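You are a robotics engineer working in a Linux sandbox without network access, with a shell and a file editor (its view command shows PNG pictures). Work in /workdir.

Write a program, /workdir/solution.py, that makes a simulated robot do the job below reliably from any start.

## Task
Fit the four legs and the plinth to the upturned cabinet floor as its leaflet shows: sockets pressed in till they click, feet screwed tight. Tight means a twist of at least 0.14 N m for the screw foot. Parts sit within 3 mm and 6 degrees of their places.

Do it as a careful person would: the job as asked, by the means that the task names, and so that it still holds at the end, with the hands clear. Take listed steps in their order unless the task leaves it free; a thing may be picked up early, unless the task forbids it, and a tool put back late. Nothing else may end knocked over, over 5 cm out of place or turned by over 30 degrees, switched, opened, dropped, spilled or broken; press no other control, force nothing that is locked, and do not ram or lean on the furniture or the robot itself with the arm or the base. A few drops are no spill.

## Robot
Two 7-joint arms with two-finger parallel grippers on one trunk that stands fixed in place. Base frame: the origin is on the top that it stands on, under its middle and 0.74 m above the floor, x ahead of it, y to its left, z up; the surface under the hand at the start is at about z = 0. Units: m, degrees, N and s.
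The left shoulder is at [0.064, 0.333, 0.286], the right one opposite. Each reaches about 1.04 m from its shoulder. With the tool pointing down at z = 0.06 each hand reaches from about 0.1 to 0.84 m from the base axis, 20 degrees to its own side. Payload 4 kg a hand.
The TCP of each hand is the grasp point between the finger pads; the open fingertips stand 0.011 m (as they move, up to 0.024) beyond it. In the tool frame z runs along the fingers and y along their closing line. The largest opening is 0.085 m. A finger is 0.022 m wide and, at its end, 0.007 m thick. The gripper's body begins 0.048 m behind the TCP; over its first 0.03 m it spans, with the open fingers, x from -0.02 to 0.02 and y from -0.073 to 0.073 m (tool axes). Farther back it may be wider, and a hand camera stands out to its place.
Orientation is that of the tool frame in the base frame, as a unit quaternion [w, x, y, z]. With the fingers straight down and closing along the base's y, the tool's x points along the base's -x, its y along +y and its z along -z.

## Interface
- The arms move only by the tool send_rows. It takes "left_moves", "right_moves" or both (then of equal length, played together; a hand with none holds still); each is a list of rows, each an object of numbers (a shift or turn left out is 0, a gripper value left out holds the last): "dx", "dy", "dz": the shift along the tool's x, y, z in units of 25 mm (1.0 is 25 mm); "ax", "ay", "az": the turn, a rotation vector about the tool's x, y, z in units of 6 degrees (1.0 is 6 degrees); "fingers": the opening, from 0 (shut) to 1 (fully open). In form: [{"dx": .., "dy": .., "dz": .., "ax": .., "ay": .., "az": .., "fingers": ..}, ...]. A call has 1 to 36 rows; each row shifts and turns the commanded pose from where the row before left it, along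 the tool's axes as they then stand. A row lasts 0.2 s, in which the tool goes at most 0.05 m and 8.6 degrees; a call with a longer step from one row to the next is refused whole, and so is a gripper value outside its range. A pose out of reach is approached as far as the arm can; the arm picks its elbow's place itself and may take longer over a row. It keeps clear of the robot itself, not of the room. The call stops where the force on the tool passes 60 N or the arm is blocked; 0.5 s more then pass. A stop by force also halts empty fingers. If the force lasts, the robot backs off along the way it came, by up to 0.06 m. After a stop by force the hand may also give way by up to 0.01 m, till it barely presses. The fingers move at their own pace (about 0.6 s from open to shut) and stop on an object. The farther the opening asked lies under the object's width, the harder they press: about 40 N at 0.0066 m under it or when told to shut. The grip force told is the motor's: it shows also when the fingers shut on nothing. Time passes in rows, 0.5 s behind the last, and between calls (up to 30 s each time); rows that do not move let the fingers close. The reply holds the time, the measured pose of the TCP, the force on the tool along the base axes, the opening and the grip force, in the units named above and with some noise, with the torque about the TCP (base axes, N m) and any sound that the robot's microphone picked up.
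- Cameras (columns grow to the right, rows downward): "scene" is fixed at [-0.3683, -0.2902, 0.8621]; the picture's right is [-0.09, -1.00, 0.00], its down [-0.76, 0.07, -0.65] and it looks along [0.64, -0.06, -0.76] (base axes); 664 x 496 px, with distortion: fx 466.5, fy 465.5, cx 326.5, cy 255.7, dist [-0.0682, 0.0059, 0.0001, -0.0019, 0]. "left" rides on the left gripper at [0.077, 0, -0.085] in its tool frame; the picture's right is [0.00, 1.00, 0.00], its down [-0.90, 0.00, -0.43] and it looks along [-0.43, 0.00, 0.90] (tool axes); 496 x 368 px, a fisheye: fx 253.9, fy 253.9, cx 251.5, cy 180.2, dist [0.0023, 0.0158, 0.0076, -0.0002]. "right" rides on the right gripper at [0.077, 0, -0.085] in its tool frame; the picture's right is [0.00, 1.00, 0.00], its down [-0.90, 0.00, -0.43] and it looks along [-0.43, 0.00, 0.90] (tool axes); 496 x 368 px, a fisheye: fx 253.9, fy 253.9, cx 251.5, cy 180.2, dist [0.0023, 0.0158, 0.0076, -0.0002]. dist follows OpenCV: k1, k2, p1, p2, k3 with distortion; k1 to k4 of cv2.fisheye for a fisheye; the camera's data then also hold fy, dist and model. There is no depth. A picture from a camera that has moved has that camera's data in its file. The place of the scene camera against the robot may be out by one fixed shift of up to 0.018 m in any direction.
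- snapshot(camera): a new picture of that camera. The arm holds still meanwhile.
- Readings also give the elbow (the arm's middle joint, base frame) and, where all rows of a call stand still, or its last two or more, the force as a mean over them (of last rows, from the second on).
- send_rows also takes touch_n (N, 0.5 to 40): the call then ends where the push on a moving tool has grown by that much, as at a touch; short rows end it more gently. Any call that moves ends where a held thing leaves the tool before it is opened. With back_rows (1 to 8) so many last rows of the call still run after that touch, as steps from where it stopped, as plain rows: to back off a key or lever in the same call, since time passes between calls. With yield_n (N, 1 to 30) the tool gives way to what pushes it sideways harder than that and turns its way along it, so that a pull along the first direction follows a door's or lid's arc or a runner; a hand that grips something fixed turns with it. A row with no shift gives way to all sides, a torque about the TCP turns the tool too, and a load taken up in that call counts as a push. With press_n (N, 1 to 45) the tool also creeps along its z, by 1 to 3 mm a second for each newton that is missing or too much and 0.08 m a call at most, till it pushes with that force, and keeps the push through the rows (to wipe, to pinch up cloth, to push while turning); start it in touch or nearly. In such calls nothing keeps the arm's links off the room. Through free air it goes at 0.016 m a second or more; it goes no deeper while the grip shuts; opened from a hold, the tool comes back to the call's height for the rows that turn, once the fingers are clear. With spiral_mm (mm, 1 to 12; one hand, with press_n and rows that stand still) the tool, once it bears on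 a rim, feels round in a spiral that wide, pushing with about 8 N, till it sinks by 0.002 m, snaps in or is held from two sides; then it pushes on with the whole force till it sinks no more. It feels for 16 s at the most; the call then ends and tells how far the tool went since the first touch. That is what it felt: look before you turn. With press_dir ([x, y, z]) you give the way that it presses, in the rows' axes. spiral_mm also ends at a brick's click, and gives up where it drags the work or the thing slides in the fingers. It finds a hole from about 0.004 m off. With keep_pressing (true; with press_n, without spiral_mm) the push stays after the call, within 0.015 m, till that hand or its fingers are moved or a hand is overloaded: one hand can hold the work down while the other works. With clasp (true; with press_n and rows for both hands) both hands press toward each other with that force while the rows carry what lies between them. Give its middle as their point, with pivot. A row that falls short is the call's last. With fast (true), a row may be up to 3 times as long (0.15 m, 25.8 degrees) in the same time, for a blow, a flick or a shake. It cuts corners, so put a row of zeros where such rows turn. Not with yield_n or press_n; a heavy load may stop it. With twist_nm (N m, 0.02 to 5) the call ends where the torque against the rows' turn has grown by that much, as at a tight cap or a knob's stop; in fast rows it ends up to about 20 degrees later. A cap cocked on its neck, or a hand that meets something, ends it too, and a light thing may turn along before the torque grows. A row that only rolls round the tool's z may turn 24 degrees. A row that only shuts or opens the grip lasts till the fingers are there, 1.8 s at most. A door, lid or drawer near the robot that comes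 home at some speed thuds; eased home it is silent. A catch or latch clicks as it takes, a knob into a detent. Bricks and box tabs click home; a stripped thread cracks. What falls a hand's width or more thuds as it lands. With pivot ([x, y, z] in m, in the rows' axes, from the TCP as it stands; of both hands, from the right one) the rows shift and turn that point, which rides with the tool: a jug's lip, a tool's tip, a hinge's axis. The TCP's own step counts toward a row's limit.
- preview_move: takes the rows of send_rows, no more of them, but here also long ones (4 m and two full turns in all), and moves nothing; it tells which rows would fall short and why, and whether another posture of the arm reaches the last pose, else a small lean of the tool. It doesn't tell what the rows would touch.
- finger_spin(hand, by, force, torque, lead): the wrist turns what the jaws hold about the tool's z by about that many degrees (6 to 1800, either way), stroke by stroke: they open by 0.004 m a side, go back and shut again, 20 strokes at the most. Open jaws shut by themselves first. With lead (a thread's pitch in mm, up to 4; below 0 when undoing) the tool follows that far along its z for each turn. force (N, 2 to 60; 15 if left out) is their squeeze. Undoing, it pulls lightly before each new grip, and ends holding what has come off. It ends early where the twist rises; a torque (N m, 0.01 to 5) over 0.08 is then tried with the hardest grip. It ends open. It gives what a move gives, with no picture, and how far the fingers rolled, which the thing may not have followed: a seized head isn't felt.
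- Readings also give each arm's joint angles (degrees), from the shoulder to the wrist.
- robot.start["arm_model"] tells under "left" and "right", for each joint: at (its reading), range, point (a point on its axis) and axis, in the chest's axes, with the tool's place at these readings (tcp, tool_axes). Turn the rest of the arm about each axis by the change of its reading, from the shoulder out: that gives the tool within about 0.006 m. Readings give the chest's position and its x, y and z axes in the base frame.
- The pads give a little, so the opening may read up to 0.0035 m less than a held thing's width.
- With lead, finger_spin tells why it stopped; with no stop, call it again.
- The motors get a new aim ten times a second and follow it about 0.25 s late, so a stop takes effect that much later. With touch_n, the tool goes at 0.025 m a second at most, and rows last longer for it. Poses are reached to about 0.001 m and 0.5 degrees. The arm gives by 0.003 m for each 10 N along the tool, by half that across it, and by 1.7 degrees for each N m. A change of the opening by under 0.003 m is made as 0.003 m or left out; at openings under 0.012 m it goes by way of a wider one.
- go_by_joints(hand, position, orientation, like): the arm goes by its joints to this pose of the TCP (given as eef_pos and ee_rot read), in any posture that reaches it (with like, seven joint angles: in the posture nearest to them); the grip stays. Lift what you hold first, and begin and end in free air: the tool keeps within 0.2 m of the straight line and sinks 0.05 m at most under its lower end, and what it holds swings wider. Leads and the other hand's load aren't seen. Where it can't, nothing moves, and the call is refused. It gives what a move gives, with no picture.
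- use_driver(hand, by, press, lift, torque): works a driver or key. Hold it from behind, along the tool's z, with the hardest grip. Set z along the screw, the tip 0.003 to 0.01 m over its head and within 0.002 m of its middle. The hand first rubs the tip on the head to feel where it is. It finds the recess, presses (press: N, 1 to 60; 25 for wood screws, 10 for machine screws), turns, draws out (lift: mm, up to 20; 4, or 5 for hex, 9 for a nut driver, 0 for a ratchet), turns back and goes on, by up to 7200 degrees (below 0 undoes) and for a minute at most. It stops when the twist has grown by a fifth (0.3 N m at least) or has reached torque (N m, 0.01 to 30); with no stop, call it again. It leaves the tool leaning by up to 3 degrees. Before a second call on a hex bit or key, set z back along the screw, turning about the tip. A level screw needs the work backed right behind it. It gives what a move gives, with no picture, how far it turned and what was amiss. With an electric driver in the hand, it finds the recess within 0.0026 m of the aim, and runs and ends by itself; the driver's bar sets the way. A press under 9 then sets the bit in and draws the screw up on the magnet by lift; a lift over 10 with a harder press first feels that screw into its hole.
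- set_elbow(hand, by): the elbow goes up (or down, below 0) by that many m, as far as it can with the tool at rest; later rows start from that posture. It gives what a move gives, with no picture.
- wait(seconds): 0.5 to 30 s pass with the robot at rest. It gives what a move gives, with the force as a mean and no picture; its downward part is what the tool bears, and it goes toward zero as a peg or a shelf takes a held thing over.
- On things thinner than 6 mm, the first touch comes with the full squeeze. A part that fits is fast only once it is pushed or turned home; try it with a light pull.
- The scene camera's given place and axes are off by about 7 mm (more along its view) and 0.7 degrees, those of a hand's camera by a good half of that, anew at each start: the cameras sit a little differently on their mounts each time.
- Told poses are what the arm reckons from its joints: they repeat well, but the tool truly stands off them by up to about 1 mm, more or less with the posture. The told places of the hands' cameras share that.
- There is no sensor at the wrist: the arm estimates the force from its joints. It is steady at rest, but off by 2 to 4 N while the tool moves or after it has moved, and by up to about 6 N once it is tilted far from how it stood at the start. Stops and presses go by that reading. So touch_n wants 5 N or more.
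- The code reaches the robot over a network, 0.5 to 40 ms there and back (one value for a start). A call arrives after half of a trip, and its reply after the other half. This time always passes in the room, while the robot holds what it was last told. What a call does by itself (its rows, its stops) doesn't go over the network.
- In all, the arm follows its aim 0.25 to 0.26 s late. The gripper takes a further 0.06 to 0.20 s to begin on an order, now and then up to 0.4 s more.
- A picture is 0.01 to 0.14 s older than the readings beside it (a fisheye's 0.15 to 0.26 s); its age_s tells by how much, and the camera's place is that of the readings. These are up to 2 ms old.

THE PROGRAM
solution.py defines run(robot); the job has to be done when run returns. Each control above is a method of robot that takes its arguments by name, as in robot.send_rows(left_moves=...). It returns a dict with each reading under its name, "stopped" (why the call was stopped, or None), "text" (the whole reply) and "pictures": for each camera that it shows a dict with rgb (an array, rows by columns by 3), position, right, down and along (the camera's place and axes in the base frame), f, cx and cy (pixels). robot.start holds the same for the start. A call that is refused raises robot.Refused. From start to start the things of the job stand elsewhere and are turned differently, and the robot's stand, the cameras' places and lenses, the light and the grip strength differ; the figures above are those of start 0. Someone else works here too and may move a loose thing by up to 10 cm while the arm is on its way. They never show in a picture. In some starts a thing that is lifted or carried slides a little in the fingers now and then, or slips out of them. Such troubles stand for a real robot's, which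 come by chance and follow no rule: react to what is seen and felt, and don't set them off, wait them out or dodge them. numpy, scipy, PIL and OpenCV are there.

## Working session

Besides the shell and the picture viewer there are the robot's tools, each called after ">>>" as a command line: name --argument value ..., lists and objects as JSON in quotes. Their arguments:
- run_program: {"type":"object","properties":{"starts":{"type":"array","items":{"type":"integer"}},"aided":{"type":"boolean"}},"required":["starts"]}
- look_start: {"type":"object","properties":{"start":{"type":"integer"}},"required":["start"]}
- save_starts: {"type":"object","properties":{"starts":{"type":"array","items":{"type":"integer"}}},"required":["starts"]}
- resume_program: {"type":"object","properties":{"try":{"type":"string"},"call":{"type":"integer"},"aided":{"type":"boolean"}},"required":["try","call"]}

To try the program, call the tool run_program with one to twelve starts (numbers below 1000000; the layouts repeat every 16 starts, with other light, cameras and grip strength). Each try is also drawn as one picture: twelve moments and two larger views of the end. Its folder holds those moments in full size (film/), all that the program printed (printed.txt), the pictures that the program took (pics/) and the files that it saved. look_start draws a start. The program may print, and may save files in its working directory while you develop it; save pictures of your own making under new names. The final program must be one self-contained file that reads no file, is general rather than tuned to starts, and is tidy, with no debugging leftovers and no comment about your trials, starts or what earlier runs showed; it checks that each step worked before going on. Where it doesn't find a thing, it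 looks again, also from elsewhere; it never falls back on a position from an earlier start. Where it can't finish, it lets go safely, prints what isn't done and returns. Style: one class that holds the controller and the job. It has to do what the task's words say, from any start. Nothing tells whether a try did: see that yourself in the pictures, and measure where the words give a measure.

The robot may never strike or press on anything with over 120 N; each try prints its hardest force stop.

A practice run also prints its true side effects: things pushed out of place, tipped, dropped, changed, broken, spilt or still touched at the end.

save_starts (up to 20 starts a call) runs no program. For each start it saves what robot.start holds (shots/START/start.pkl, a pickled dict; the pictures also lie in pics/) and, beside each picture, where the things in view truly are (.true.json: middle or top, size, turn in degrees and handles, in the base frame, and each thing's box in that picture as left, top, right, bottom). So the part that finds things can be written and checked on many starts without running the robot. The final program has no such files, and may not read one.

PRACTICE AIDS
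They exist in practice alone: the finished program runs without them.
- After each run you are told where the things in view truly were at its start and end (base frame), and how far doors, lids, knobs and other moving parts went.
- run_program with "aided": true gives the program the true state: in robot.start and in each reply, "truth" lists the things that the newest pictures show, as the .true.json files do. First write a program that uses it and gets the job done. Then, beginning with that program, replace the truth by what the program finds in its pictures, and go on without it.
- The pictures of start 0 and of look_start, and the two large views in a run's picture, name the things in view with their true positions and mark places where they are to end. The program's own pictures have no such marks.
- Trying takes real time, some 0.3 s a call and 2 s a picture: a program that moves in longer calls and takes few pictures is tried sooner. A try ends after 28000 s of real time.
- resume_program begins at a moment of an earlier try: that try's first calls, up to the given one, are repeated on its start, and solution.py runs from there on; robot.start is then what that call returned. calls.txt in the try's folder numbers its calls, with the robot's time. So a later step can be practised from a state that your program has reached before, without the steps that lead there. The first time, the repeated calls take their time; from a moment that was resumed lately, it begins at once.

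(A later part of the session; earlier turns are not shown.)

```bash
cd /workdir; cat src/00_head.py src/20_robot.py
```

```text
"""Fit four legs and a plinth to an upturned cabinet floor.

The leaflet's order is kept: sockets, tubes, plinth, feet. Every part is found and measured
with a hand camera by fitting its known shape to the pictures, also while it is held.
Poses are 4 x 4 matrices in the robot's base frame; lengths are in m and angles in degrees.
"""
import itertools
from collections import Counter, namedtuple
from contextlib import contextmanager, suppress
from functools import lru_cache, partial
from types import SimpleNamespace

import cv2
import numpy as np
from scipy import ndimage
from scipy.optimize import least_squares
from scipy.spatial.transform import Rotation

X, Y, Z = np.eye(3)

# ---------------------------------------------------------------------------------- shapes

Prism = namedtuple("Prism", "x y half_x half_y z0 z1 corner taper")


def block(size_x, size_y, z0, z1, corner=0.0, x=0.0, y=0.0, taper=1.0):
    """An upright prism with rounded corners, given in mm; taper scales its lower end."""
    return Prism(*(np.array([x, y, size_x / 2, size_y / 2, z0, z1, corner]) / 1000), taper)


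def rod(diameter, z0, z1, **place):
    return block(diameter, diameter, z0, z1, diameter / 2, **place)


# A part's origin is the middle of its lower end, as it stands when fitted.
SOLIDS = {
    "socket": (rod(7.3, 0, 10, x=-18), rod(7.3, 0, 10, x=18), block(55.8, 49.8, 10, 14.5, 8),
               block(35.3, 35.3, 14.5, 37.6)),
    "tube": (block(21.6, 21.6, 0, 20.5), rod(31.8, 20.5, 85)),
    "foot": (rod(19.2, 0, 25), rod(35.8, 25, 32.3), rod(52, 32.3, 37.2, taper=0.69),
             rod(53.9, 37.2, 47)),
    "plinth": (block(359.6, 11.6, 0, 74.6), *(rod(41.8, 36.5, 49.7, x=x, y=46) for x in (-135, 135)),
               *(block(23.4, 21.4, 36.5, 49.7, x=x, y=16.5) for x in (-135, 135))),
}
OPENINGS = {
    "socket": (block(23, 23, 18, 37.6),),
    "tube": (rod(20, 60, 85),),
    "foot": (),
    "plinth": tuple(rod(33.3, 36.5, 49.7, x=x, y=46) for x in (-135, 135)),
}
# Turns about its axis after which a part fits just as well.
SYMMETRY = {"socket": 180, "tube": 90, "foot": 15, "plinth": 360}
# Ways to pinch a part, in mm: at which height, how far the fingertips reach past that point,
# across which width and with how much spare opening; then a toll for the less good ways.
PINCHES = {
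    "socket": ((31, 14, 35.3, 18, 0), (31, 11, 35.3, 18, 2), (34, 12, 35.3, 18, 3),
               (31, 8, 35.3, 18, 5), (32, 10, 35.3, 9, 9), (12.3, 8, 49.8, 16, 20)),
    "tube": ((62, 16, 31.8, 18, 0), (62, 9, 31.8, 18, 4), (46, 9, 31.8, 18, 6),
             (74, 12, 31.8, 18, 5), (58, 6, 31.8, 10, 12)),
    "foot": ((42, 14, 53.9, 18, 0), (42, 8, 53.9, 18, 4), (42, 8, 53.9, 9, 9),
             (12, 8, 19.2, 18, 20), (8, 6, 19.2, 18, 22)),
    "plinth": ((60, 16, 11.6, 26, 0), (64, 12, 11.6, 16, 6)),
}
# The hand's best lean against a part's axis: at it, the camera sees the end that goes in.
BEST_LEAN = {"socket": 0, "tube": -20, "foot": 0, "plinth": 0}
# Where a part is held while its place is looked at: direction, distance and height; a toll.
HOVERS = ((0, 0.05, 0, 0), (35, 0.055, 0, 3), (-35, 0.055, 0, 3), (0, 0.035, 0.025, 5),
          (0, 0.035, 0.06, 9))
PLINTH_HOVERS = ((0, 0.0, 0.0, 0), (0, 0.0, 0.02, 5))
# How far from upright a part's axis may be when it is laid down, and a toll for each stance.
STANCES = {"socket": ((0, 0), (107, 25), (-107, 25)), "tube": ((0, 0), (90, 25), (-90, 25)),
           "foot": ((0, 0), (68, 25), (-68, 25), (88, 30), (-88, 30)), "plinth": ((0, 0),)}
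AS_IT_IS = 60
# How the plinth can lie: on its edge, propped on its rings either way up, or on its face.
PLINTH_ROLLS = (0, -31, -158, 90)

# The panel's frame lies on the table under its middle: x along it, y from front to back.
MAT_TOP, PANEL_TOP = 0.009, 0.027
MAT_COLOUR = (0.96, 1.058, 0.982)
LEGS = np.array([[0.135, -0.045], [-0.135, -0.045], [0.135, 0.070], [-0.135, 0.070]])
# The height of a part's origin once it is put in, and how far it goes in to get there.
SEAT = {"socket": 0.017, "tube": 0.035, "plinth": 0.027, "foot": 0.1085}
ENTRY = {"socket": 0.010, "tube": 0.020, "plinth": 0.0565, "foot": 0.0115}
# The push (N) that takes a part home, and the twist (N m) to which a foot is tightened.
PUSH, TWIST = {"socket": 45.0, "tube": 15.0, "plinth": 10.0, "foot": 12.0}, 0.3
LIGHT_PUSH = 5.0
THREAD_LENGTH, THREAD_PITCH = 0.012, 0.003
# The middles of the lower ends of the plinth's rings, and how far it is tipped to put them on.
RINGS = np.array([[0.135, 0.046, 0.0365], [-0.135, 0.046, 0.0365]])
RING_RADIUS, RING_TIP = 0.01665, 24
# What each kind of part is put into or onto; None stands for the panel's holes.
CARRIER = {"socket": None, "tube": "socket", "plinth": "tube", "foot": "tube"}
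STEPS = [(kind, leg) for kind in SEAT for leg in ((0,) if kind == "plinth" else (1, 0, 3, 2))]
HOLES = np.array([[x + side, y, PANEL_TOP] for x, y in LEGS for side in (-0.018, 0.018)])
KIT = (block(900, 330, -50, 9, y=45), block(360, 220, 9, 27),
       *(block(34, 34, 9, 35, x=x, y=-5) for x in (-331, -245, 245, 331)),
       *(block(62, 26, 9, 21, x=x, y=-87) for x in (-331, -245, 245, 331)),
       *(block(40, 40, 9, 24, x=x, y=y) for x in (-413, 413) for y in (-85, -10)),
       *(block(30, 7, 9, 22, x=x, y=y) for x in (-60, 60) for y in (123, 149)))
PLINTH_REST = (0.0, 0.136, MAT_TOP)
LEAFLET = (block(560, 30, -10, 335),)
LEAFLET_FOOT, LEAFLET_LEAN = (0.0, 0.228, 0.0), -34.0
TABLE = (block(4000, 4000, -100, 0),)
LOOSE_LAYER = (block(4000, 4000, -100, 88),)
TRUNK = (rod(98, 0, 58), rod(80, 58, 88), block(200, 62, 86, 108, x=-22),
         block(70, 36, 108, 300, x=-15), block(110, 36, 300, 900, x=-35),
         *(rod(96, 0, 160, x=60, y=y) for y in (-330, 330)),
         *(rod(124, 160, 340, x=60, y=y) for y in (-330, 330)))

# -------------------------------------------------------------------------------- geometry


def turn(axis, degrees):
    """Rotation(s) about an axis, as poses."""
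    vectors = np.radians(np.asarray(degrees, float))[..., None] * np.asarray(axis, float)
    poses = np.tile(np.eye(4), vectors.shape[:-1] + (1, 1))
    poses[..., :3, :3] = Rotation.from_rotvec(vectors.reshape(-1, 3)).as_matrix().reshape(
        vectors.shape + (3,))
    return poses


def shift(vector):
    """Translation(s), as poses."""
    vector = np.asarray(vector, float)
    poses = np.tile(np.eye(4), vector.shape[:-1] + (1, 1))
    poses[..., :3, 3] = vector
    return poses


def nudge(step):
    """The pose(s) of a shift (m) followed by a rotation vector (rad)."""
    return shift(step[..., :3]) @ turn(step[..., 3:6], np.degrees(1.0))


def carry(poses, points):
    """Points (M, 3) as seen through pose(s)."""
    return points @ np.swapaxes(poses[..., :3, :3], -1, -2) + poses[..., None, :3, 3]


def combine(*factors):
    """All products of one pose out of each factor."""
    poses = np.eye(4)[None]
    for factor in factors:
        poses = (poses[:, None] @ np.reshape(factor, (1, -1, 4, 4))).reshape(-1, 4, 4)
    return poses


def norm(vectors):
    return np.linalg.norm(vectors, axis=-1)


def unit(vectors):
    return vectors / (norm(vectors)[..., None] + 1e-12)


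def angle(a, b):
    return np.degrees(np.arccos(np.clip((unit(a) * unit(b)).sum(-1), -1, 1)))


def turn_between(a, b):
    """The angle between the orientations of poses."""
    trace = (a[..., :3, :3] * b[..., :3, :3]).sum((-1, -2))
    return np.degrees(np.arccos(np.clip((trace - 1) / 2, -1, 1)))


def wrap(degrees):
    return (degrees + 180) % 360 - 180


inverse = np.linalg.inv
POINTING_DOWN = turn(Y, 180)


def distance_to(bodies, points, limit=0.1):
    """Signed distance of points from the nearest of the bodies (pose, prisms), up to limit."""
    flat = points.reshape(-1, 3)
    nearest = np.full(len(flat), limit)
    for pose, prisms in bodies:
        local = (flat - pose[:3, 3]) @ pose[:3, :3]
        low, high = bounds(prisms)
        close = np.flatnonzero(((local > low - limit) & (local < high + limit)).all(1))
        if not len(close):
            continue
        x, y, z = local[close].T
        for p in prisms:
            dx = abs(x - p.x) - p.half_x + p.corner
            dy = abs(y - p.y) - p.half_y + p.corner
            side = (np.hypot(np.maximum(dx, 0), np.maximum(dy, 0))
                    + np.minimum(np.maximum(dx, dy), 0) - p.corner)
            end = np.maximum(p.z0 - z, z - p.z1)
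            gap = (np.hypot(np.maximum(side, 0), np.maximum(end, 0))
                   + np.minimum(np.maximum(side, end), 0))
            nearest[close] = np.minimum(nearest[close], gap)
    return nearest.reshape(points.shape[:-1])


def bounds(prisms):
    p = Prism(*np.transpose(prisms))
    return (np.min([p.x - p.half_x, p.y - p.half_y, p.z0], axis=1),
            np.max([p.x + p.half_x, p.y + p.half_y, p.z1], axis=1))


@lru_cache(None)
def rims(prism):
    """The lower and the upper outline of a prism, counter-clockwise."""
    count = 1 if prism.corner == 0 else 4 if prism.corner < 0.009 else 8
    arc = np.radians((np.arange(4 * count) + 0.5) * 90 / count)
    ray = np.c_[np.cos(arc), np.sin(arc)]
    outline = np.sign(ray) * [prism.half_x - prism.corner, prism.half_y - prism.corner]
    outline += ray * prism.corner * (1 + 0.2 / count ** 2)
    return tuple(np.c_[outline * scale + [prism.x, prism.y], np.full(len(arc), z)]
                 for scale, z in ((prism.taper, prism.z0), (1.0, prism.z1)))


@lru_cache(None)
def faces(prism):
    """Outward normals and offsets of a prism's sides, then of its bottom and its top."""
    low, high = rims(prism)
    sides = unit(np.cross(np.roll(high, -1, 0) - high, high - low))
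    return np.r_[sides, [-Z, Z]], np.r_[(sides * high).sum(1), -prism.z0, prism.z1]


@lru_cache(None)
def edges(kind, spacing=0.002):
    """Points on a part's edges, with each edge's direction and its two faces' normals."""
    rows = []
    for prism in SOLIDS[kind] + OPENINGS[kind]:
        low, high = rims(prism)
        sides = faces(prism)[0][:-2]
        for i, side in enumerate(sides):
            lines = [(high[i], high[(i + 1) % len(sides)], Z, Z)]
            if prism in SOLIDS[kind]:
                lines = [lines[0][:2] + (side, Z), (low[i], low[(i + 1) % len(sides)], side, -Z),
                         (low[i], high[i], side, sides[i - 1])]
            for start, end, first, second in lines:
                count = int(np.clip(round(norm(end - start) / spacing), 1, 40))
                rows += [(start + (end - start) * (k + 0.5) / count, unit(end - start), first,
                          second) for k in range(count)]
    return tuple(np.transpose(rows, (1, 0, 2)))


@lru_cache(None)
def corners(kind):
    return np.vstack([rim for prism in SOLIDS[kind] for rim in rims(prism)])


@lru_cache(None)
def filling(kind, spacing):
    """A grid of points that fills a part."""
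    low, high = bounds(SOLIDS[kind])
    axes = [np.linspace(a + 0.001, b - 0.001, int((b - a) / spacing) + 2)
            for a, b in zip(low, high)]
    points = np.stack(np.meshgrid(*axes), -1).reshape(-1, 3)
    return points[distance_to([(np.eye(4), SOLIDS[kind])], points) < 0]


@lru_cache(None)
def skin(kind):
    """Points all over a part, close enough together to tell what it would touch."""
    points = np.r_[edges(kind)[0], filling(kind, 0.01)]
    return points[np.unique(np.round(points / 0.009), axis=0, return_index=True)[1]]


def fingertip(opening):
    """How far the fingertips stand beyond the TCP: they swing forward as they shut."""
    return np.sqrt(0.0575 ** 2 - (opening / 2 - 0.0055) ** 2) - 0.033


@lru_cache(64)
def hand_spheres(opening):
    """Spheres (x, y, z, radius) that cover the hand, in the tool frame."""
    tip, pad = fingertip(opening) * 1000, opening * 500
    spheres = [(0, 0, z, 44) for z in (-108, -140, -175, -210, -245, -275)]
    spheres += [(84, 0, -97, 26), (55, 0, -112, 18), (-40, 0, -100, 27), (0, 0, -68, 22)]
    spheres += [(60, y, -145, 27) for y in (-28, 0, 28)]
    for side in (-1, 1):
        spheres += [(x, side * (pad + 3.5), tip - z, 3.6)
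                    for x in (-7.5, 0, 7.5) for z in (3.5, 9, 15, 21, 27, 34)]
        spheres += [(x, side * (pad + 8), tip - z, 6) for x in (-3, 3) for z in (13, 22, 31)]
        spheres += [(x, side * (pad + y), tip - 49, 13) for x in (-7, 7) for y in (9, 20)]
        spheres += [(x, side * y, z, 14) for x in (-7, 7)
                    for y, z in ((pad / 2 + 16, tip / 2 - 58), (pad / 2 + 39, tip / 2 - 64),
                                 (pad / 5 + 50, -85), (25, -72))]
    return np.array(spheres) / 1000


def hand_gap(tools, opening, bodies):
    """The least gap, up to 0.01 m, between the bodies and the hand at each tool pose."""
    spheres = hand_spheres(opening)
    gaps = np.full(tools.shape[:-2], 0.01)
    for group in (spheres[spheres[:, 3] < 0.015], spheres[spheres[:, 3] >= 0.015]):
        reach = distance_to(bodies, carry(tools, group[:, :3]), group[:, 3].max() + 0.01)
        gaps = np.minimum(gaps, (reach - group[:, 3]).min(-1))
    return gaps


@lru_cache(None)
def grips(kind):
    """Tool poses in a part's frame, by symmetric turn and by way of holding; each way's data."""
    ways = []
    step = {"socket": 90, "plinth": 180}.get(kind, 15)
    spins, leans = np.arange(0, SYMMETRY[kind], step), np.arange(-180, 180, 10)
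    for height, past, width, spare, toll in np.divide(PINCHES[kind], [1000, 1000, 1000, 1000, 1]):
        poses = combine(shift(height * Z), turn(Z, spins), POINTING_DOWN, turn(Y, leans),
                        shift((past - fingertip(width)) * Z))
        off_best = np.tile(abs(wrap(leans - BEST_LEAN[kind])), len(spins))
        tolls = toll + off_best / 6 + 8 * (off_best > 0) * (BEST_LEAN[kind] == 0)
        free = hand_gap(poses, width + 0.004, [(np.eye(4), SOLIDS[kind])]) > 0.0008
        low = stances(kind, poses) @ poses[:, None]
        clear = (hand_gap(low, width + spare, [(np.eye(4), TABLE)]) > 0.002) & (low[..., 2, 2] < -0.4)
        rests = np.where(clear, np.array(STANCES[kind])[:, 1], AS_IT_IS).min(1)
        ways += [(poses[i], width, width + spare, tolls[i], rests[i]) for i in np.flatnonzero(free)]
    poses, width, opening, toll, rest = map(np.array, zip(*ways))
    return SimpleNamespace(poses=alike(kind)[:, None] @ poses, width=width, opening=opening,
                           toll=toll, rest=rest)


def stances(kind, tools):
    """The poses in which a part can be laid down, for tool poses given in its frame."""
    level = turn(Z, 90 - np.degrees(np.arctan2(tools[..., 1, 1], tools[..., 0, 1])))
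    return grounded(kind, turn(Y, np.array(STANCES[kind])[:, 0]) @ level[..., None, :, :])


def grounded(kind, poses):
    """A part's poses, shifted to rest on the ground with their middle over the origin."""
    return shift(-middle_of(kind, poses) * [1, 1, 0] - lowest_point(kind, poses)[..., None] * Z) @ poses


def alike(kind):
    return turn(Z, np.arange(0, 360, SYMMETRY[kind]))


def aloft(tools, bottom=np.inf, height=0.112):
    """Tool poses raised till the hand, and a load with that lowest point, clear all loose parts."""
< truncated lines 335-495 >
...ng.kind == "socket" and norm((thing.pose - self.tool())[:2, 3]) < 0.16:
                    thing.home = False
            raise Setback("a socket has popped out")
        return reply

    def send(self, rows, **options):
        reply = self.command("send_rows", **{f"{self.hand}_moves": rows}, **options)
        if self.held and not self.holds():
            raise Setback(f"the {self.held.kind} is not between the fingers")
        return reply

    def set_fingers(self, opening):
        return self.send([{"fingers": float(opening / FULLY_OPEN)}])

    def rows_to(self, goal, step=0.03, turn_step=5.0):
        """Rows that take the tool straight to a pose."""
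        change = inverse(self.tool()) @ goal
        twist = Rotation.from_matrix(change[:3, :3]).as_rotvec(degrees=True)
        count = min(int(max(norm(change[:3, 3]) / step, norm(twist) / turn_step)) + 1, 33)
        moves = [np.r_[change[:3, 3] @ turn(twist, i / count)[:3, :3] / 0.025, twist / 6] / count
                 for i in range(count)]
        return [dict(zip(("dx", "dy", "dz", "ax", "ay", "az"), move.tolist())) for move in moves]

    def move(self, goal, step=0.03, **options):
        """Go straight to a pose through free air."""
        reply = self.send(self.rows_to(goal, step), **options)
        if reply["stopped"]:
            raise Setback(f"a move was stopped: {reply['stopped']}")

    def creep(self, goal):
        """The same among the parts, where a touch ends the move."""
        self.move(goal, 0.005, touch_n=12.0)

    def make_view(self, picture, hand=None):
        view = SimpleNamespace(rgb=picture["rgb"], lens=picture, hand=hand,
                               pose=camera_pose(picture))
        view.free = np.ones(view.rgb.shape[:2], np.uint8)
        if hand:
            view.tool = self.tool(hand)
            view.pose = view.tool @ self.mounts[hand]
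            _, centres, radii = arm_spheres(self.arms[hand], self.joints(hand)[None],
                                            self.opening(hand))
            ahead = (centres[0] - view.tool[:3, 3]) @ view.tool[:3, 2] > -0.09
            view.free = paint(unhidden(view, centres[0, ahead], radii[ahead]), view, np.eye(4),
                              TRUNK, 0)
        return view

    def picture(self):
        """A picture of the working hand's camera, taken once the arm has come to rest."""
        self.command("wait", seconds=0.5)
        reply = self.command("snapshot", camera=self.hand)
        view = self.make_view(reply["pictures"][self.hand], self.hand)
        return develop(view, self.balances[self.hand]) if self.hand in self.balances else view

    # ---- planning moves

    def fixtures(self):
        bodies = [(np.eye(4), TRUNK)]
        if self.kit is not None:
            bodies += [(self.kit, (prism,)) for prism in KIT]
            bodies += [(self.kit @ shift(LEAFLET_FOOT) @ turn(X, LEAFLET_LEAN), LEAFLET)]
        return bodies

    def parts(self, without=()):
        return [(thing.pose, SOLIDS[thing.kind]) for thing in self.things
                if not any(thing is other for other in (self.held, *without))]

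    def other_hand(self):
        return "left" if self.hand == "right" else "right"

    def other_arm(self):
        """The arm that isn't working, as a body."""
        idle = self.other_hand()
        joints = self.parked.get(idle, self.joints(idle))
        _, centres, radii = arm_spheres(self.arms[idle], joints[None], self.opening(idle))
        return np.eye(4), [Prism(x, y, r, r, z - r, z + r, r, 1.0)
                           for (x, y, z), r in zip(centres[0], radii) if r > 0.01]

    def obstacles(self, ground=LOOSE_LAYER):
        """What the arm has to avoid; by default the whole layer in which loose parts may lie."""
        return [(np.eye(4), ground), self.other_arm(), *self.fixtures(), *self.parts()]

    def clearance(self, joints, bodies):
        """The least gap between the bodies and the arm with what it holds, for each posture."""
        tools, centres, radii = arm_spheres(self.arm, joints, self.opening())
        gaps = (distance_to(bodies, centres, 0.11) - radii).min(1)
        if self.held:
            load = carry(tools @ self.held.grip.pose, skin(self.held.kind))
            gaps = np.minimum(gaps, distance_to(bodies, load, 0.035).min(1))
        return np.minimum(gaps, 0.035)

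    def effort(self, joints):
        """Roughly the seconds needed to reach the postures, plus a toll for awkward ones."""
        change = abs(joints - self.joints())
        return (change.max(-1) + 0.1 * change.sum(-1)) / JOINT_SPEED + self.awkwardness(joints)

    @staticmethod
    def awkwardness(joints):
        size = abs(joints)
        return (size[..., 2] / 40 + np.maximum(size[..., 4] - 60, 0) / 15
                + np.maximum(15 - size[..., 5], 0) / 5 + np.maximum(30 - size[..., 3], 0) / 8)

    def reachable(self, paths, costs, margin=0.012):
        """Yield (index, first posture) for paths of tool poses that the arm can follow.

        The cheapest come first. A path begins in free air and goes on by straight moves.
        """
        wanted = np.flatnonzero(np.isfinite(costs))
        rough, index = arm_postures(self.arm, paths[wanted, 0])
        index = wanted[index]
        order = np.argsort(costs[index] + self.effort(rough))
        high, low = self.obstacles(), self.obstacles(TABLE)
        for batch in np.array_split(order, len(order) // 60 + 1) if len(order) else ():
            first, valid = arm_settle(self.arm, rough[batch], paths[index[batch], 0])
            valid &= self.clearance(first, high) > margin
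            joints = first
            for goals in np.swapaxes(paths[index[batch]], 0, 1)[1:]:
                if valid.any():
                    joints, reached = arm_settle(self.arm, joints, goals, steps=5)
                    _, centres, radii = arm_spheres(self.arm, joints, self.opening())
                    gaps = distance_to(low, centres[:, radii > 0.02]) - radii[radii > 0.02]
                    valid &= reached & (gaps.min(1) > 0.002)
            yield from zip(index[batch][valid], first[valid])

    def hop_is_clear(self, start, end, bodies):
        """Whether a straight move of the joints keeps clear and near the tool's straight way."""
        path = np.linspace(start, end, int(abs(end - start).max() / 1.5) + 4)
        places = arm_chain(self.arm, path)[0][:, :3, 3]
        if (norm(places - np.linspace(places[0], places[-1], len(path))).max() > 0.17
                or places[:, 2].min() < places[[0, -1], 2].min() - 0.04):
            return False
        gaps = self.clearance(path, bodies)
        from_start, from_end = abs(path - start).max(1), abs(path - end).max(1)
        wanted = np.minimum(gaps[0] + 0.0004 * from_start, gaps[-1] + 0.0004 * from_end) - 0.002
        return (gaps >= np.minimum(wanted, 0.018)).all()

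    def raised(self, joints, rise):
        """A posture like the given one, with the tool higher and drawn in if need be."""
        tool = arm_chain(self.arm, joints[None])[0][0]
        inward = unit((self.arm.points[0] - tool[:3, 3]) * [1, 1, 0])
        goals = shift(rise * (Z + np.outer([0, 0.5, 1, -0.5], inward))) @ tool
        postures, valid = arm_settle(self.arm, np.tile(joints, (4, 1)), goals, steps=8)
        return postures[valid][0] if valid.any() else joints

    def route(self, goal):
        """Postures that lead clear of everything to the goal, or None.

        A tree of hops grows from either end, first upward and then at random, till they meet.
        """
        start, bodies = self.joints(), self.obstacles()
        if self.hop_is_clear(start, goal, bodies):
            return [goal]
        margin = np.clip(self.clearance(np.array([start, goal]), bodies).min(), 0.008, 0.018)
        trees = [[start]], [[goal]]
        for attempt in range(500):
            own, other = trees[attempt % 2], trees[1 - attempt % 2]
            way = own[0]
            if attempt < 16:
                share, rise = divmod(attempt // 2, 4)
                stop = self.raised(way[0] + (other[0][0] - way[0]) * (0.5 - 0.5 * share),
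                                   0.02 + 0.05 * rise)
            else:
                aim = (start + (goal - start) * self.random.uniform(-0.2, 1.2)
                       + self.random.normal(0, [30, 20, 30, 25, 25, 30, 40]))
                way = min(own, key=lambda way: norm(way[-1] - aim))
                stop = way[-1] + unit(aim - way[-1]) * self.random.uniform(10, 45)
            stop = np.clip(stop, self.arm.low, self.arm.high)
            if (self.clearance(stop[None], bodies)[0] < margin
                    or not self.hop_is_clear(way[-1], stop, bodies)):
                continue
            own.append(way + [stop])
            for rest in [other[0], *sorted(other[1:], key=lambda way: norm(way[-1] - stop))[:2]]:
                if self.hop_is_clear(stop, rest[-1], bodies):
                    stops = own[-1] + rest[::-1]
                    return self.shortened(stops[::-1] if attempt % 2 else stops, bodies)
        return None

    def shortened(self, stops, bodies):
        """A route without its start and without the stops that can be skipped."""
        if len(stops) == 1:
            return []
        last = next(i for i in range(len(stops) - 1, 0, -1)
                    if i == 1 or self.hop_is_clear(stops[0], stops[i], bodies))
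        return [stops[last], *self.shortened(stops[last:], bodies)]

    def follow(self, route):
        for posture in route:
            if abs(posture - self.joints()).max() < 0.8:
                continue
            goal = arm_chain(self.arm, posture[None])[0][0]
            x, y, z, w = Rotation.from_matrix(goal[:3, :3]).as_quat().tolist()
            reply = self.command("go_by_joints", hand=self.hand, position=goal[:3, 3].tolist(),
                                 orientation=[w, x, y, z], like=posture.tolist())
            if reply["stopped"]:
                raise Setback(f"a move was stopped: {reply['stopped']}")

    def go_to_one(self, options, tries=8):
        """Go to the first (label, posture) that can be reached and return its label."""
        barred = []
        for label, posture in itertools.islice(options, 400):
            if any(abs(posture - other)[:6].max() < 12 and abs(posture - other)[6] < 70
                   for other in barred):
                continue
            route = self.route(posture)
            if route is not None:
                try:
                    self.follow(route)
                    return label
                except Refusal as refusal:
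                    print(f"Taking another way, as {refusal}")
            barred.append(posture)
            if len(barred) == tries:
                break
        raise NoWay("there is no clear way for the arm")

    def park(self):
        """Fold the working arm away to its own side."""
        side = 1 if self.hand == "left" else -1
        places = [self.arm.points[0] * [1, 1, 0] + turn(Z, side * heading)[:3, 0] * 0.3 + Z * 0.32
                  for heading in (30, 50, 10)]
        goals = combine(shift(places), turn(Z, np.arange(0, 360, 15)), POINTING_DOWN)
        self.go_to_one(self.reachable(goals[:, None], np.repeat([0, 3, 3], 24)))
        self.parked[self.hand] = self.joints()

    def use(self, hand):
        if hand != self.hand:
            self.park()
            self.hand = hand

    def look_at(self, target, distance, unlike=(), like=None, without=()):
        """Take a picture of a point, from other sides than the given views or turned like a pose."""
        leans = np.r_[[np.eye(4)], turn(turn(Z, np.arange(0, 360, 45))[:, :3, 0], [[20], [40]])
                      .reshape(-1, 4, 4)]
        tools = combine(leans, turn(Z, np.arange(0, 360, 20)), POINTING_DOWN)
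        aims = carry(self.mounts[self.hand], distance * unit(np.array(
            [[0, -0.15, 1], [-0.35, -0.2, 1], [0.35, -0.2, 1], [0, -0.4, 1]])))
        goals = shift(target) @ combine(tools, shift(-aims))
        lines = (goals @ self.mounts[self.hand])[:, :3, 3] - target
        costs = np.tile([0, 0.7, 0.7, 0.7], len(tools)) + angle(goals[:, :3, 2], -Z) / 25
        costs += np.maximum(angle(lines, Z) - 35, 0) / 3
        for view in unlike:
            costs += np.maximum(42 - angle(lines, view.pose[:3, 3] - target), 0) / 2.5
        if like is not None:
            costs += turn_between(goals, like) / 2
        sight = target + lines[:, None] * np.linspace(0.2, 0.9, 10)[:, None]
        hiders = [self.other_arm(), *self.fixtures(), *self.parts(without)]
        costs += np.maximum(0.025 - distance_to(hiders, sight).min(1), 0) * 250
        self.go_to_one(self.reachable(goals[:, None], costs, margin=0.02))
        return self.picture()

    # ---- finding the work

    def locate_kit(self):
        views = [self.make_view(picture, name if name in self.arms else None)
                 for name, picture in self.robot.start["pictures"].items()]
        for self.hand in self.arms:
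            self.move(shift(Z * max(0.33 - self.tool()[2, 3], 0)) @ self.tool())
        for _ in range(4):
            self.kit, match = find_kit(views)
            if match > 0.5:
                return
            self.move(shift(0.04 * Z) @ self.tool() @ turn(Z, 40))
            views.append(self.picture())
        raise Setback("the kit is not in sight")

    def calibrate_camera(self):
        """Find the panel by its holes, and from them where the camera sits on the hand."""
        middle, views = self.kit[:3, 3] + PANEL_TOP * Z, []
        outward = middle - self.arm.points[0]
        facing = turn(Z, np.degrees(np.arctan2(outward[1], outward[0])))
        for heading, lean, distance in ((45, 0, 0.3), (90, 20, 0.27), (135, 0, 0.24),
                                        (180, -20, 0.27), (225, 0, 0.24), (270, 20, 0.27),
                                        (315, 0, 0.3), (225, -20, 0.33), (135, 20, 0.33)):
            like = facing @ turn(Z, heading) @ POINTING_DOWN @ turn(Y, lean)
            views.append(self.look_at(middle, distance, like=like))
            if self.panel is None:
                self.panel = find_panel(views[-1], self.kit)
            if self.panel is not None and len(views) >= 6:
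                mount, panel, count, miss = calibrate(views, self.mounts[self.hand], self.panel)
                if count >= 28 and miss < 0.7:
                    views = [seen_from(view, mount) for view in views]
                    self.mounts[self.hand], self.panel = mount, right_way_round(views, panel)
                    agrees = self.panel[:3, 0] @ self.kit[:3, 0] > 0
                    self.kit = self.panel @ turn(Z, 0 if agrees else 180)
                    self.balances[self.hand] = colour_balance(views, self.kit)
                    return [develop(view, self.balances[self.hand]) for view in views]
        raise Setback("the panel's holes are not in sight")
```

```bash
cd /workdir; sed -n 330,430p src/00_head.py; echo ------; sed -n 1,72p src/20_robot.py
```

```text
    return turn(Z, np.arange(0, 360, SYMMETRY[kind]))


def aloft(tools, bottom=np.inf, height=0.112):
    """Tool poses raised till the hand, and a load with that lowest point, clear all loose parts."""
    spheres = hand_spheres(0.06)
    lowest = (carry(tools, spheres[:, :3])[..., 2] - spheres[:, 3]).min(-1) - 0.005
    return shift(np.maximum(height - np.minimum(lowest, bottom), 0.02)[..., None] * Z) @ tools


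def backed(tools, distance=0.045):
    return tools @ shift(-distance * Z)


def tipped(degrees):
    """The plinth's turn about the lower edge of its rings' holes that lies away from the board."""
    edge = RINGS.mean(0) + RING_RADIUS * Y
    return shift(edge) @ turn(X, -degrees) @ shift(-edge)


def top_of(kind, pose):
    return carry(pose, bounds(SOLIDS[kind])[1][None] * Z)[0]


def middle_of(kind, poses):
    return carry(poses, np.mean(bounds(SOLIDS[kind]), 0)[None])[..., 0, :]


def lowest_point(kind, poses):
    return carry(poses, corners(kind))[..., 2].min(-1)


# ------------------------------------------------------------------------------------- arm


def arm_chain(model, joints):
    """Tool poses, and points and directions of the joint axes, for postures (N, 7)."""
    pose = np.tile(shift(model.chest), (len(joints), 1, 1))
    points, axes = [], []
    for point, axis, change in zip(model.points, model.axes, (joints - model.at).T):
        points.append(pose[:, :3, :3] @ point + pose[:, :3, 3])
        axes.append(pose[:, :3, :3] @ axis)
        pose = pose @ (shift(point) @ turn(axis, change) @ shift(-point))
    return pose @ model.tool, np.stack(points, 1), np.stack(axes, 1)


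def arm_settle(model, joints, goals, steps=4):
    """Postures that reach the goals with the least joint motion, and which of them are valid."""
    for step in range(steps + 1):
        tools, points, axes = arm_chain(model, joints)
        error = np.c_[goals[:, :3, 3] - tools[:, :3, 3],
                      np.cross(tools[:, :3, :3], goals[:, :3, :3], axis=1).sum(2) / 2]
        if step < steps:
            rates = np.concatenate([np.cross(axes, tools[:, None, :3, 3] - points), axes], 2)
            pull = np.linalg.solve(np.swapaxes(rates, 1, 2) @ rates + 1e-5 * np.eye(6),
                                   error[..., None])
            joints = joints + np.degrees(rates @ pull)[..., 0]
    within = ((joints > model.low) & (joints < model.high)).all(1)
    return joints, within & (norm(error) < 0.001)


def arm_postures(model, goals, swivels=(0, -30, 30, -60, 60)):
    """Rough elbow-up postures for the goals, and the goal that each one belongs to."""
    straight, points, axes = (a[0] for a in arm_chain(model, np.zeros((1, 7))))
    upper, lower = points[3, 2] - points[1, 2], points[5, 2] - points[3, 2]
    index, swivel, flip = (a.ravel() for a in np.meshgrid(np.arange(len(goals)), swivels, (1, -1)))
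    reach = (goals[index, :3, 3] - goals[index, :3, 2] * (straight[2, 3] - points[5, 2])
             - [*points[0, :2], points[1, 2]])
    bend = np.arccos(np.clip((norm(reach) ** 2 - upper ** 2 - lower ** 2) / (2 * upper * lower),
                             -1, 1))
    out, across = lower * np.sin(bend) * [np.cos(np.radians(swivel)), np.sin(np.radians(swivel))]
    ahead = np.sqrt(np.maximum(norm(reach[:, :2]) ** 2 - across ** 2, 0))
    heading = np.degrees(np.arctan2(reach[:, 1], reach[:, 0]) - np.arctan2(across, ahead))
    lean = np.degrees(np.arctan2(ahead, reach[:, 2])
                      - np.arctan2(out, upper + lower * np.cos(bend)))
    forearm = turn(Z, heading) @ turn(Y, lean) @ turn(Z, swivel) @ turn(Y, np.degrees(bend))
    wrist = np.swapaxes(forearm, 1, 2)[:, :3, :3] @ goals[index, :3, :3] @ straight[:3, :3].T
    joints = np.c_[heading, lean, swivel, np.degrees(np.c_[
        bend, np.arctan2(flip * wrist[:, 1, 2], flip * wrist[:, 0, 2]),
        flip * np.arccos(np.clip(wrist[:, 2, 2], -1, 1)),
        np.arctan2(flip * wrist[:, 2, 1], -flip * wrist[:, 2, 0])])]
    joints = wrap(joints * np.sign(axes[:, 1] + axes[:, 2]))
    within = ((joints > model.low) & (joints < model.high)).all(1)
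    return joints[within], index[within]


def arm_spheres(model, joints, opening):
    """Tool poses, and centres (N, M, 3) and radii of spheres that cover the hand and the arm."""
    tools, points, _ = arm_chain(model, joints)
    hand = hand_spheres(opening)
    links = [points[:, a] + (points[:, b] - points[:, a]) * share
             for a, b, shares in ((1, 3, (0.45, 0.6, 0.75, 0.9, 1)),
                                  (3, 5, (0.2, 0.4, 0.6, 0.8, 1))) for share in shares]
    centres = np.concatenate([carry(tools, hand[:, :3]), np.stack(links, 1)], 1)
    return tools, centres, np.r_[hand[:, 3], np.full(5, 0.075), np.full(5, 0.062)]


------
# ------------------------------------------------------------------------------- the robot

FULLY_OPEN = 0.085
JOINT_SPEED = 20.0
MOST_SETBACKS = 10


class Setback(Exception):
    """A step did not work; it may be tried again."""


class Refusal(Setback):
    """The robot did not accept a call; nothing has moved."""


class NoWay(Setback):
    """The arm has no clear way to where it is wanted."""


class LegFitter:
    """The controller and the job."""

    def __init__(self, robot):
        self.robot = robot
        self.readings = dict(robot.start)
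        self.hand = "right"
        self.arms, self.mounts, self.balances = {}, {}, {}
        for hand in ("left", "right"):
            model = robot.start["arm_model"][hand]
            tool = shift(model["tcp"])
            tool[:3, :3] = Rotation.from_matrix(np.transpose(model["tool_axes"])).as_matrix()
            low, high = np.transpose(model["range"])
            self.arms[hand] = SimpleNamespace(
                at=np.array(model["at"]), points=np.array(model["point"]), tool=tool,
                axes=unit(np.array(model["axis"])), chest=robot.start["chest position"],
                low=low + [6, 6, 6, 12, 8, 5, 8], high=high - [6, 6, 6, 1.5, 8, 5, 8])
            self.mounts[hand] = inverse(self.tool(hand)) @ camera_pose(robot.start["pictures"][hand])
        self.kit = self.panel = self.held = None
        self.things, self.unclear = [], []
        self.parked = {}
        self.random = np.random.default_rng(0)

    # ---- readings and commands

    @property
    def arm(self):
        return self.arms[self.hand]

    def tool(self, hand=None):
        w, x, y, z = self.readings[f"{hand or self.hand}_ee_rot"]
        pose = shift(self.readings[f"{hand or self.hand}_eef_pos"])
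        pose[:3, :3] = Rotation.from_quat([x, y, z, w]).as_matrix()
        return pose

    def joints(self, hand=None):
        return np.array(self.readings[f"{hand or self.hand}_joint angles"])

    def opening(self, hand=None):
        return min(self.readings[f"{hand or self.hand}_width"], FULLY_OPEN)

    def command(self, name, **arguments):
        try:
            reply = getattr(self.robot, name)(**arguments)
        except self.robot.Refused as refusal:
            raise Refusal(f"{name} was refused: {refusal}") from refusal
        self.readings.update(reply)
        if "pop" in reply.get("heard", ""):
            for thing in self.things:
                if thing.kind == "socket" and norm((thing.pose - self.tool())[:2, 3]) < 0.16:
                    thing.home = False
            raise Setback("a socket has popped out")
        return reply
```

```bash
cd /workdir; cat src/25_search.py src/30_plan.py src/40_handle.py
```

```text
    def look_round(self, point, count=3, distance=0.3, without=()):
        """Pictures of a point from several sides, as many as can be had."""
        views = []
        for reach in (distance, distance + 0.06, distance + 0.13):
            with suppress(NoWay):
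                while len(views) < count:
                    views.append(self.look_at(point, reach, unlike=views, without=without))
        return views

    def loose(self, *kinds):
        return [thing for thing in self.things if thing.leg is None and thing is not self.held
                and thing.kind in (kinds or SOLIDS)]

    def missing(self):
        """The kinds of which not all parts are accounted for."""
        kinds = [thing.kind for thing in self.things]
        return [kind for kind in SOLIDS if kinds.count(kind) < (1 if kind == "plinth" else 4)]

    def add(self, kind, pose):
        if kind in self.missing():
            self.things.append(SimpleNamespace(kind=kind, pose=pose, leg=None, home=False,
                                               failures=[], moves=0, tries=0))

    def take_stock(self, views, middle, half, tries=4):
        """Bring the list of loose parts up to date within a box; return places worth a look."""
        middle = carry(inverse(self.kit), middle[None])[0]
        low, high = np.r_[middle[:2] - half, 0.002], np.r_[middle[:2] + half, 0.115]
        high[1] = min(high[1], LEAFLET_FOOT[1] + 0.02)
        for thing in self.loose():
            centre = middle_of(thing.kind, thing.pose)
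            near = best_views(views, centre, 4)
            if near and (abs(carry(inverse(self.kit), centre[None])[0] - middle)[:2] < half).all():
                pose, quality = fit_shape(thing.kind, thing.pose, near,
                                          self.fixtures() + self.parts([thing]))
                if quality > GOOD_FIT - 0.05:
                    thing.pose = pose
                else:
                    self.forget(thing)
        if "plinth" in self.missing():
            pose, quality = find_plinth(views, self.kit, low - [0.2, 0.2, -0.004],
                                        np.minimum(high + 0.2, [1, LEAFLET_FOOT[1] + 0.02, 0.16]),
                                        self.fixtures() + self.parts())
            if quality > GOOD_FIT - 0.1:
                self.add("plinth", pose)
        kinds = [kind for kind in self.missing() if kind != "plinth"]
        if not kinds:
            return []
        found, suspects = find_parts(views, self.kit, low, high, self.parts(), self.fixtures(),
                                     kinds, tries)
        for kind, pose, _ in sorted(found, key=lambda part: -part[2]):
            self.add(kind, pose)
        return suspects

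    def forget(self, thing):
        self.things = [other for other in self.things if other is not thing]

    def search_near(self, point):
        """Look round a place where something has changed."""
        self.open_hand()
        point = point * [1, 1, 0] + 0.03 * Z
        views = self.look_round(point, 4, 0.27)
        for suspect in self.take_stock(views, point, np.array([0.16, 0.16]), 14)[:2]:
            if self.missing():
                self.take_stock(views + self.look_round(suspect, 3, 0.2), suspect,
                                np.array([0.07, 0.07]), 14)

    def survey(self, views=(), wide=False):
        """Look over the mat and the table round it till all parts are found."""
        self.open_hand()
        spots = [(0.18, -0.15), (0.42, -0.1), (-0.15, -0.2), (-0.36, 0.05), (-0.4, -0.17)]
        if wide:
            spots += [(-0.55, 0.1), (0.0, 0.1), (0.35, 0.12), (0.55, 0.0), (0.4, -0.32)]
            spots = spots + self.random.uniform(-0.06, 0.06, (len(spots), 2))
        views = list(views)
        for spot in carry(self.kit, np.c_[spots, np.full(len(spots), 0.03)]):
            views += self.look_round(spot)
        middle = carry(self.kit, np.array([[0, -0.08, 0]]))[0]
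        suspects = self.take_stock(views, middle, np.array([0.66, 0.32]) + 0.1 * wide)
        for suspect in sorted(suspects, key=lambda place: norm(place - middle))[:8]:
            if self.missing():
                self.take_stock(self.look_round(suspect, 4, 0.22), suspect, np.array([0.09, 0.09]),
                                14)

    # ---- planning grips

    def rate(self, tools, widths, openings):
        """A cost for having the hand grip or let go at each pose; infinite where it can't."""
        goals, costs = tools.reshape(-1, 4, 4), np.full(tools.shape[:-2], np.inf).ravel()
        widths, openings = (np.broadcast_to(sizes, tools.shape[:-2]).ravel()
                            for sizes in (widths, openings))
        index = np.flatnonzero(goals[:, 2, 2] < -0.1)
        rough, owner = arm_postures(self.arm, goals[index])
        np.minimum.at(costs, index[owner], self.awkwardness(rough))
        bodies = self.obstacles(TABLE)
        for width, opening in set(zip(widths, openings)):
            index = np.flatnonzero(np.isfinite(costs) & (widths == width) & (openings == opening))
            gaps = np.full(len(index), 0.01)
            for fingers, back in ((opening, 0), (width + 0.008, 0), (opening, 0.015),
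                                  (opening, 0.03), (opening, 0.045)):
                free = gaps > 0.0015
                gaps[free] = np.minimum(gaps[free], hand_gap(backed(goals[index[free]], back),
                                                             fingers, bodies))
            costs[index] += np.where(gaps > 0.0015, np.maximum(0.007 - gaps, 0) * 2500, np.inf)
        return (costs + angle(goals[:, :3, 2], -Z) / 15).reshape(tools.shape[:-2])

    @staticmethod
    def pick_paths(tools, bottoms):
        """From on high to the grip, and up again with a part that has those lowest points."""
        return np.stack([aloft(backed(tools)), backed(tools), tools, aloft(tools, bottoms)], -3)

    def place_options(self, kind, tools, seat, costs, width):
        """Yield (path, posture): from on high to a view of the seat, over it, down, and away."""
        tools, costs = tools[np.isfinite(costs)], costs[np.isfinite(costs)]
        swings, distances, lifts, tolls = np.transpose(PLINTH_HOVERS if kind == "plinth" else HOVERS)
        away = -unit(tools[:, :3, 0] * [1, 1, 0]) @ turn(Z, swings)[:, :3, :3]
        offsets = away * distances[:, None, None] + lifts[:, None, None] * Z
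        rise = (ENTRY[kind] + 0.015) * Z
        moves = shift(rise + offsets * np.linspace(0.25, 1, 4)[:, None, None, None])
        if kind == "plinth":
            moves = moves @ seat @ tipped(RING_TIP) @ inverse(seat)
        bodies = self.obstacles(TABLE)
        gaps = np.minimum(hand_gap(moves @ tools, width + 0.004, bodies),
                          distance_to(bodies, carry(moves @ seat, skin(kind)), 0.01).min(-1))
        costs = np.where(gaps.min(0) > 0.007, costs + tolls[:, None], np.inf)
        beside = moves[-1] @ tools
        paths = np.stack(np.broadcast_arrays(
            aloft(beside, seat[2, 3] + rise[2] + lifts[:, None]), beside, shift(rise) @ tools, tools,
            backed(tools), aloft(backed(tools))), -3).reshape(costs.size, 6, 4, 4)
        for index, posture in self.reachable(paths, costs.ravel()):
            yield paths[index], posture

    def pick_options(self, things, seat=None, lean=180):
        """Yield ((thing, grip), posture) for grips; with a seat, for those that can go there."""
        if not things:
            return
        kind = things[0].kind
        ways = grips(kind)
        turns = len(ways.poses)
        starts = np.concatenate([thing.pose @ ways.poses for thing in things])
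        costs = self.rate(starts, ways.width, ways.opening) + ways.toll
        costs[:, angle(ways.poses[0, :, :3, 2], -Z) > lean + 1] = np.inf
        for number, thing in enumerate(things):
            own = slice(number * turns, (number + 1) * turns)
            for tool in thing.failures:
                costs[own] += 3 + np.maximum(30 - turn_between(starts[own], tool), 0)
        if seat is None:
            costs += ways.rest
        else:
            ends = seat @ ways.poses
            end_costs = self.rate(ends, ways.width, ways.opening)
            costs += end_costs.min(0)

        @lru_cache(None)
        def can_be_placed(way):
            return seat is None or any(self.place_options(kind, ends[:, way], seat,
                                                          end_costs[:, way], ways.width[way]))

        bottoms = np.repeat([lowest_point(kind, thing.pose) for thing in things], turns)[:, None]
        paths = self.pick_paths(starts, bottoms).reshape(costs.size, -1, 4, 4)
        for index, posture in self.reachable(paths, costs.ravel()):
            row, way = divmod(index, costs.shape[1])
            if can_be_placed(way):
                grip = SimpleNamespace(pose=inverse(ways.poses[row % turns, way]),
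                                       width=ways.width[way], opening=ways.opening[way],
                                       rough=False)
                yield (things[row // turns], grip), posture

    def rough_options(self, thing):
        """The same for any pinch about a part's middle, which will do to move it elsewhere."""
        tools = combine(shift(middle_of(thing.kind, thing.pose)), turn(Z, np.arange(0, 360, 15)),
                        POINTING_DOWN, turn(Y, np.arange(-60, 61, 15)),
                        shift(np.outer([0.006, 0.014, 0.022], -Z)))
        across = carry(inverse(tools) @ thing.pose, corners(thing.kind))[..., 1]
        tools = tools @ shift(np.outer(across.min(1) + across.max(1), Y / 2))
        costs = self.rate(tools, FULLY_OPEN - 0.008, FULLY_OPEN) + np.tile([0, 4, 12], len(tools) // 3)
        costs[hand_gap(tools, 0.025, [(np.eye(4), TABLE), *self.fixtures()]) < 0.001] = np.inf
        for tool in thing.failures:
            costs += np.maximum(30 - turn_between(tools, tool), 0)
        paths = self.pick_paths(tools, lowest_point(thing.kind, thing.pose))
        for index, posture in self.reachable(paths, costs + 100 * np.ptp(across, axis=1)):
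            yield (thing, SimpleNamespace(pose=inverse(tools[index]) @ thing.pose, width=None,
                                          opening=FULLY_OPEN, rough=True)), posture

    def free_spots(self):
        """Flat, empty places for a part to rest, and a cost for each."""
        grid = np.stack(np.meshgrid(np.arange(-0.42, 0.43, 0.03), np.arange(-0.3, 0.17, 0.03),
                                    [0, MAT_TOP, PANEL_TOP]), -1).reshape(-1, 3)
        spots = carry(self.kit, grid)
        discs = spots[:, None] + np.r_[[0 * X], turn(Z, np.arange(0, 360, 30))[:, :3, 0] * 0.05]
        ground = [(np.eye(4), TABLE), *self.fixtures()]
        flat = ((distance_to(ground, discs - 0.002 * Z).max(1) < 0)
                & (distance_to(ground, discs + 0.004 * Z).min(1) > 0))
        room = distance_to(self.parts() + ground[1:2], spots + 0.03 * Z, 0.12)
        legs = norm(grid[:, None, :2] - LEGS).min(1)
        reach = norm((spots - self.arms["right"].points[0])[:, :2])
        costs = 80 * abs(reach - 0.42) + 150 * (0.12 - room)
        usable = np.flatnonzero(flat & (room > 0.055) & (legs > 0.095))
        usable = usable[np.argsort(costs[usable])]
        return spots[usable], costs[usable]

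    # ---- handling parts

    def holds(self):
        """Whether the fingers stand as far apart as the held part makes them."""
        return -0.006 < self.opening() - self.held.grip.width < 0.006

    def carried(self):
        """The held part's pose."""
        return self.tool() @ self.held.grip.pose

    def open_hand(self):
        if self.opening() < FULLY_OPEN - 0.003:
            self.set_fingers(FULLY_OPEN)

    def rise(self):
        bottom = lowest_point(self.held.kind, self.carried()) if self.held else np.inf
        self.move(aloft(self.tool(), bottom))

    def advance(self, goal, touch=8.0):
        """Go slowly to a pose, or till something is touched; return the way that is left.

        The force reading jumps now and then, so a touch counts once it is felt a second time.
        """
        left = np.inf
        for _ in range(4):
            stopped = self.send(self.rows_to(goal, 0.005), touch_n=touch)["stopped"]
            before, left = left, norm(goal[:3, 3] - self.tool()[:3, 3])
            if not stopped or left < 0.002 or before - left < 0.002:
                break
        return left

    def let_go(self):
        """Open the fingers a little, and draw them back and up."""
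        if self.held:
            self.held.pose, opening = self.carried(), self.held.grip.opening
            self.held = None
            self.set_fingers(opening)
        self.move(backed(self.tool()), 0.015)
        self.rise()

    def confirm(self, thing):
        """Check in a new picture that a part and its surroundings are as known, and refine it."""
        view, others = self.picture(), self.fixtures() + self.parts([thing])
        pose, quality = fit_shape(thing.kind, thing.pose, [view], others, (0.002,) * 3 + (2,) * 3)
        centre = middle_of(thing.kind, thing.pose)
        if quality < GOOD_FIT - 0.1 or norm(middle_of(thing.kind, pose) - centre) > 0.008:
            self.unclear.append(centre)
            raise Setback(f"the {thing.kind} is not where it was")
        thing.pose = pose
        if not thing.failures and something_new(view, centre, self.fixtures()[2:] + self.parts()
                                                + self.fixtures()[:1]):
            self.unclear.append(centre)
            raise Setback(f"something has come near the {thing.kind}")

    def grasp(self, thing, grip):
        """From on high, take hold of a part."""
        try:
            self.confirm(thing)
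            goal = thing.pose @ inverse(grip.pose)
            self.set_fingers(grip.opening)
            self.creep(backed(goal))
            if self.advance(goal, 10.0) > 0.004:
                self.let_go()
                self.unclear.append(thing.pose[:3, 3])
                raise Setback(f"the hand did not get round the {thing.kind}")
            self.set_fingers(0.0)
            self.held, thing.grip = thing, grip
            if grip.rough:
                grip.width = max(self.opening(), 0.012)
            if not self.holds():
                self.let_go()
                self.unclear.append(thing.pose[:3, 3])
                raise Setback(f"the fingers did not shut on the {thing.kind}")
        except Setback:
            thing.failures.append(thing.pose @ inverse(grip.pose))
            raise

    def take_hold(self, plan):
        """Grip a part as the plan offers, with either hand; False if it offers no way to."""
        for hand in ("right", "left"):
            working, self.hand = self.hand, hand
            options = plan()
            first = next(options, None)
            self.hand = working
            if first:
                self.use(hand)
                self.open_hand()
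                with suppress(NoWay):
                    self.grasp(*self.go_to_one(itertools.chain([first], options)))
                    return True
        return False

    def lift(self):
        self.move(shift(0.025 * Z) @ self.tool(), 0.008)
        self.rise()

    def measure_grip(self, view):
        """See how the held part really sits in the fingers; tell how sure that is."""
        grip = self.held.grip
        pose, quality = fit_held(self.held.kind, view.tool, grip.pose, [view])
        if quality > GOOD_FIT - 0.15:
            grip.pose = inverse(view.tool) @ pose
        return quality

    @contextmanager
    def holding_still(self):
        """Let the other hand work while this one keeps the held part where it is."""
        thing, holder, parked = self.held, self.hand, dict(self.parked)
        thing.pose, self.parked[holder] = self.carried(), self.joints()
        self.held, self.hand = None, self.other_hand()
        try:
            yield
        finally:
            try:
                self.park()
            finally:
                self.held, self.hand, self.parked = thing, holder, parked

    def resting_places(self):
        """Poses in which the held part can be left, upright if possible, and a cost for each."""
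        thing, grip = self.held, self.held.grip
        if thing.kind == "plinth":
            return np.stack([self.kit @ shift(PLINTH_REST), thing.pose]), np.array([0, 30])
        poses, tolls = [grounded(thing.kind, thing.pose)], [AS_IT_IS]
        if not grip.rough:
            poses += list(stances(thing.kind, inverse(grip.pose)))
            tolls += [toll for _, toll in STANCES[thing.kind]]
        spots, costs = (values[:40] for values in self.free_spots())
        headings = turn(Z, np.arange(0, 360, 20))
        return (combine(shift(spots), headings, poses),
                np.add.outer(costs, np.tile(tolls, len(headings))).ravel())

    def put_down(self):
        """Rest the held part at a free place."""
        thing, grip = self.held, self.held.grip
        seats, costs = self.resting_places()
        tools = seats @ inverse(grip.pose)
        room = distance_to(self.parts(), carry(seats, skin(thing.kind)), 0.02).min(1)
        costs = np.where(room > 0.008, costs + self.rate(tools, grip.width, grip.opening), np.inf)
        paths = self.pick_paths(tools, lowest_point(thing.kind, seats))[:, ::-1]
        goal = tools[self.go_to_one(self.reachable(paths, costs))]
        self.advance(shift(-0.015 * Z) @ goal, 6.0)
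        thing.failures, thing.tries, thing.moves = [], 0, thing.moves + 1
        if grip.rough or angle(self.carried()[:3, 2], Z) > 10:
            self.unclear.append(middle_of(thing.kind, self.carried()))
        self.let_go()
```

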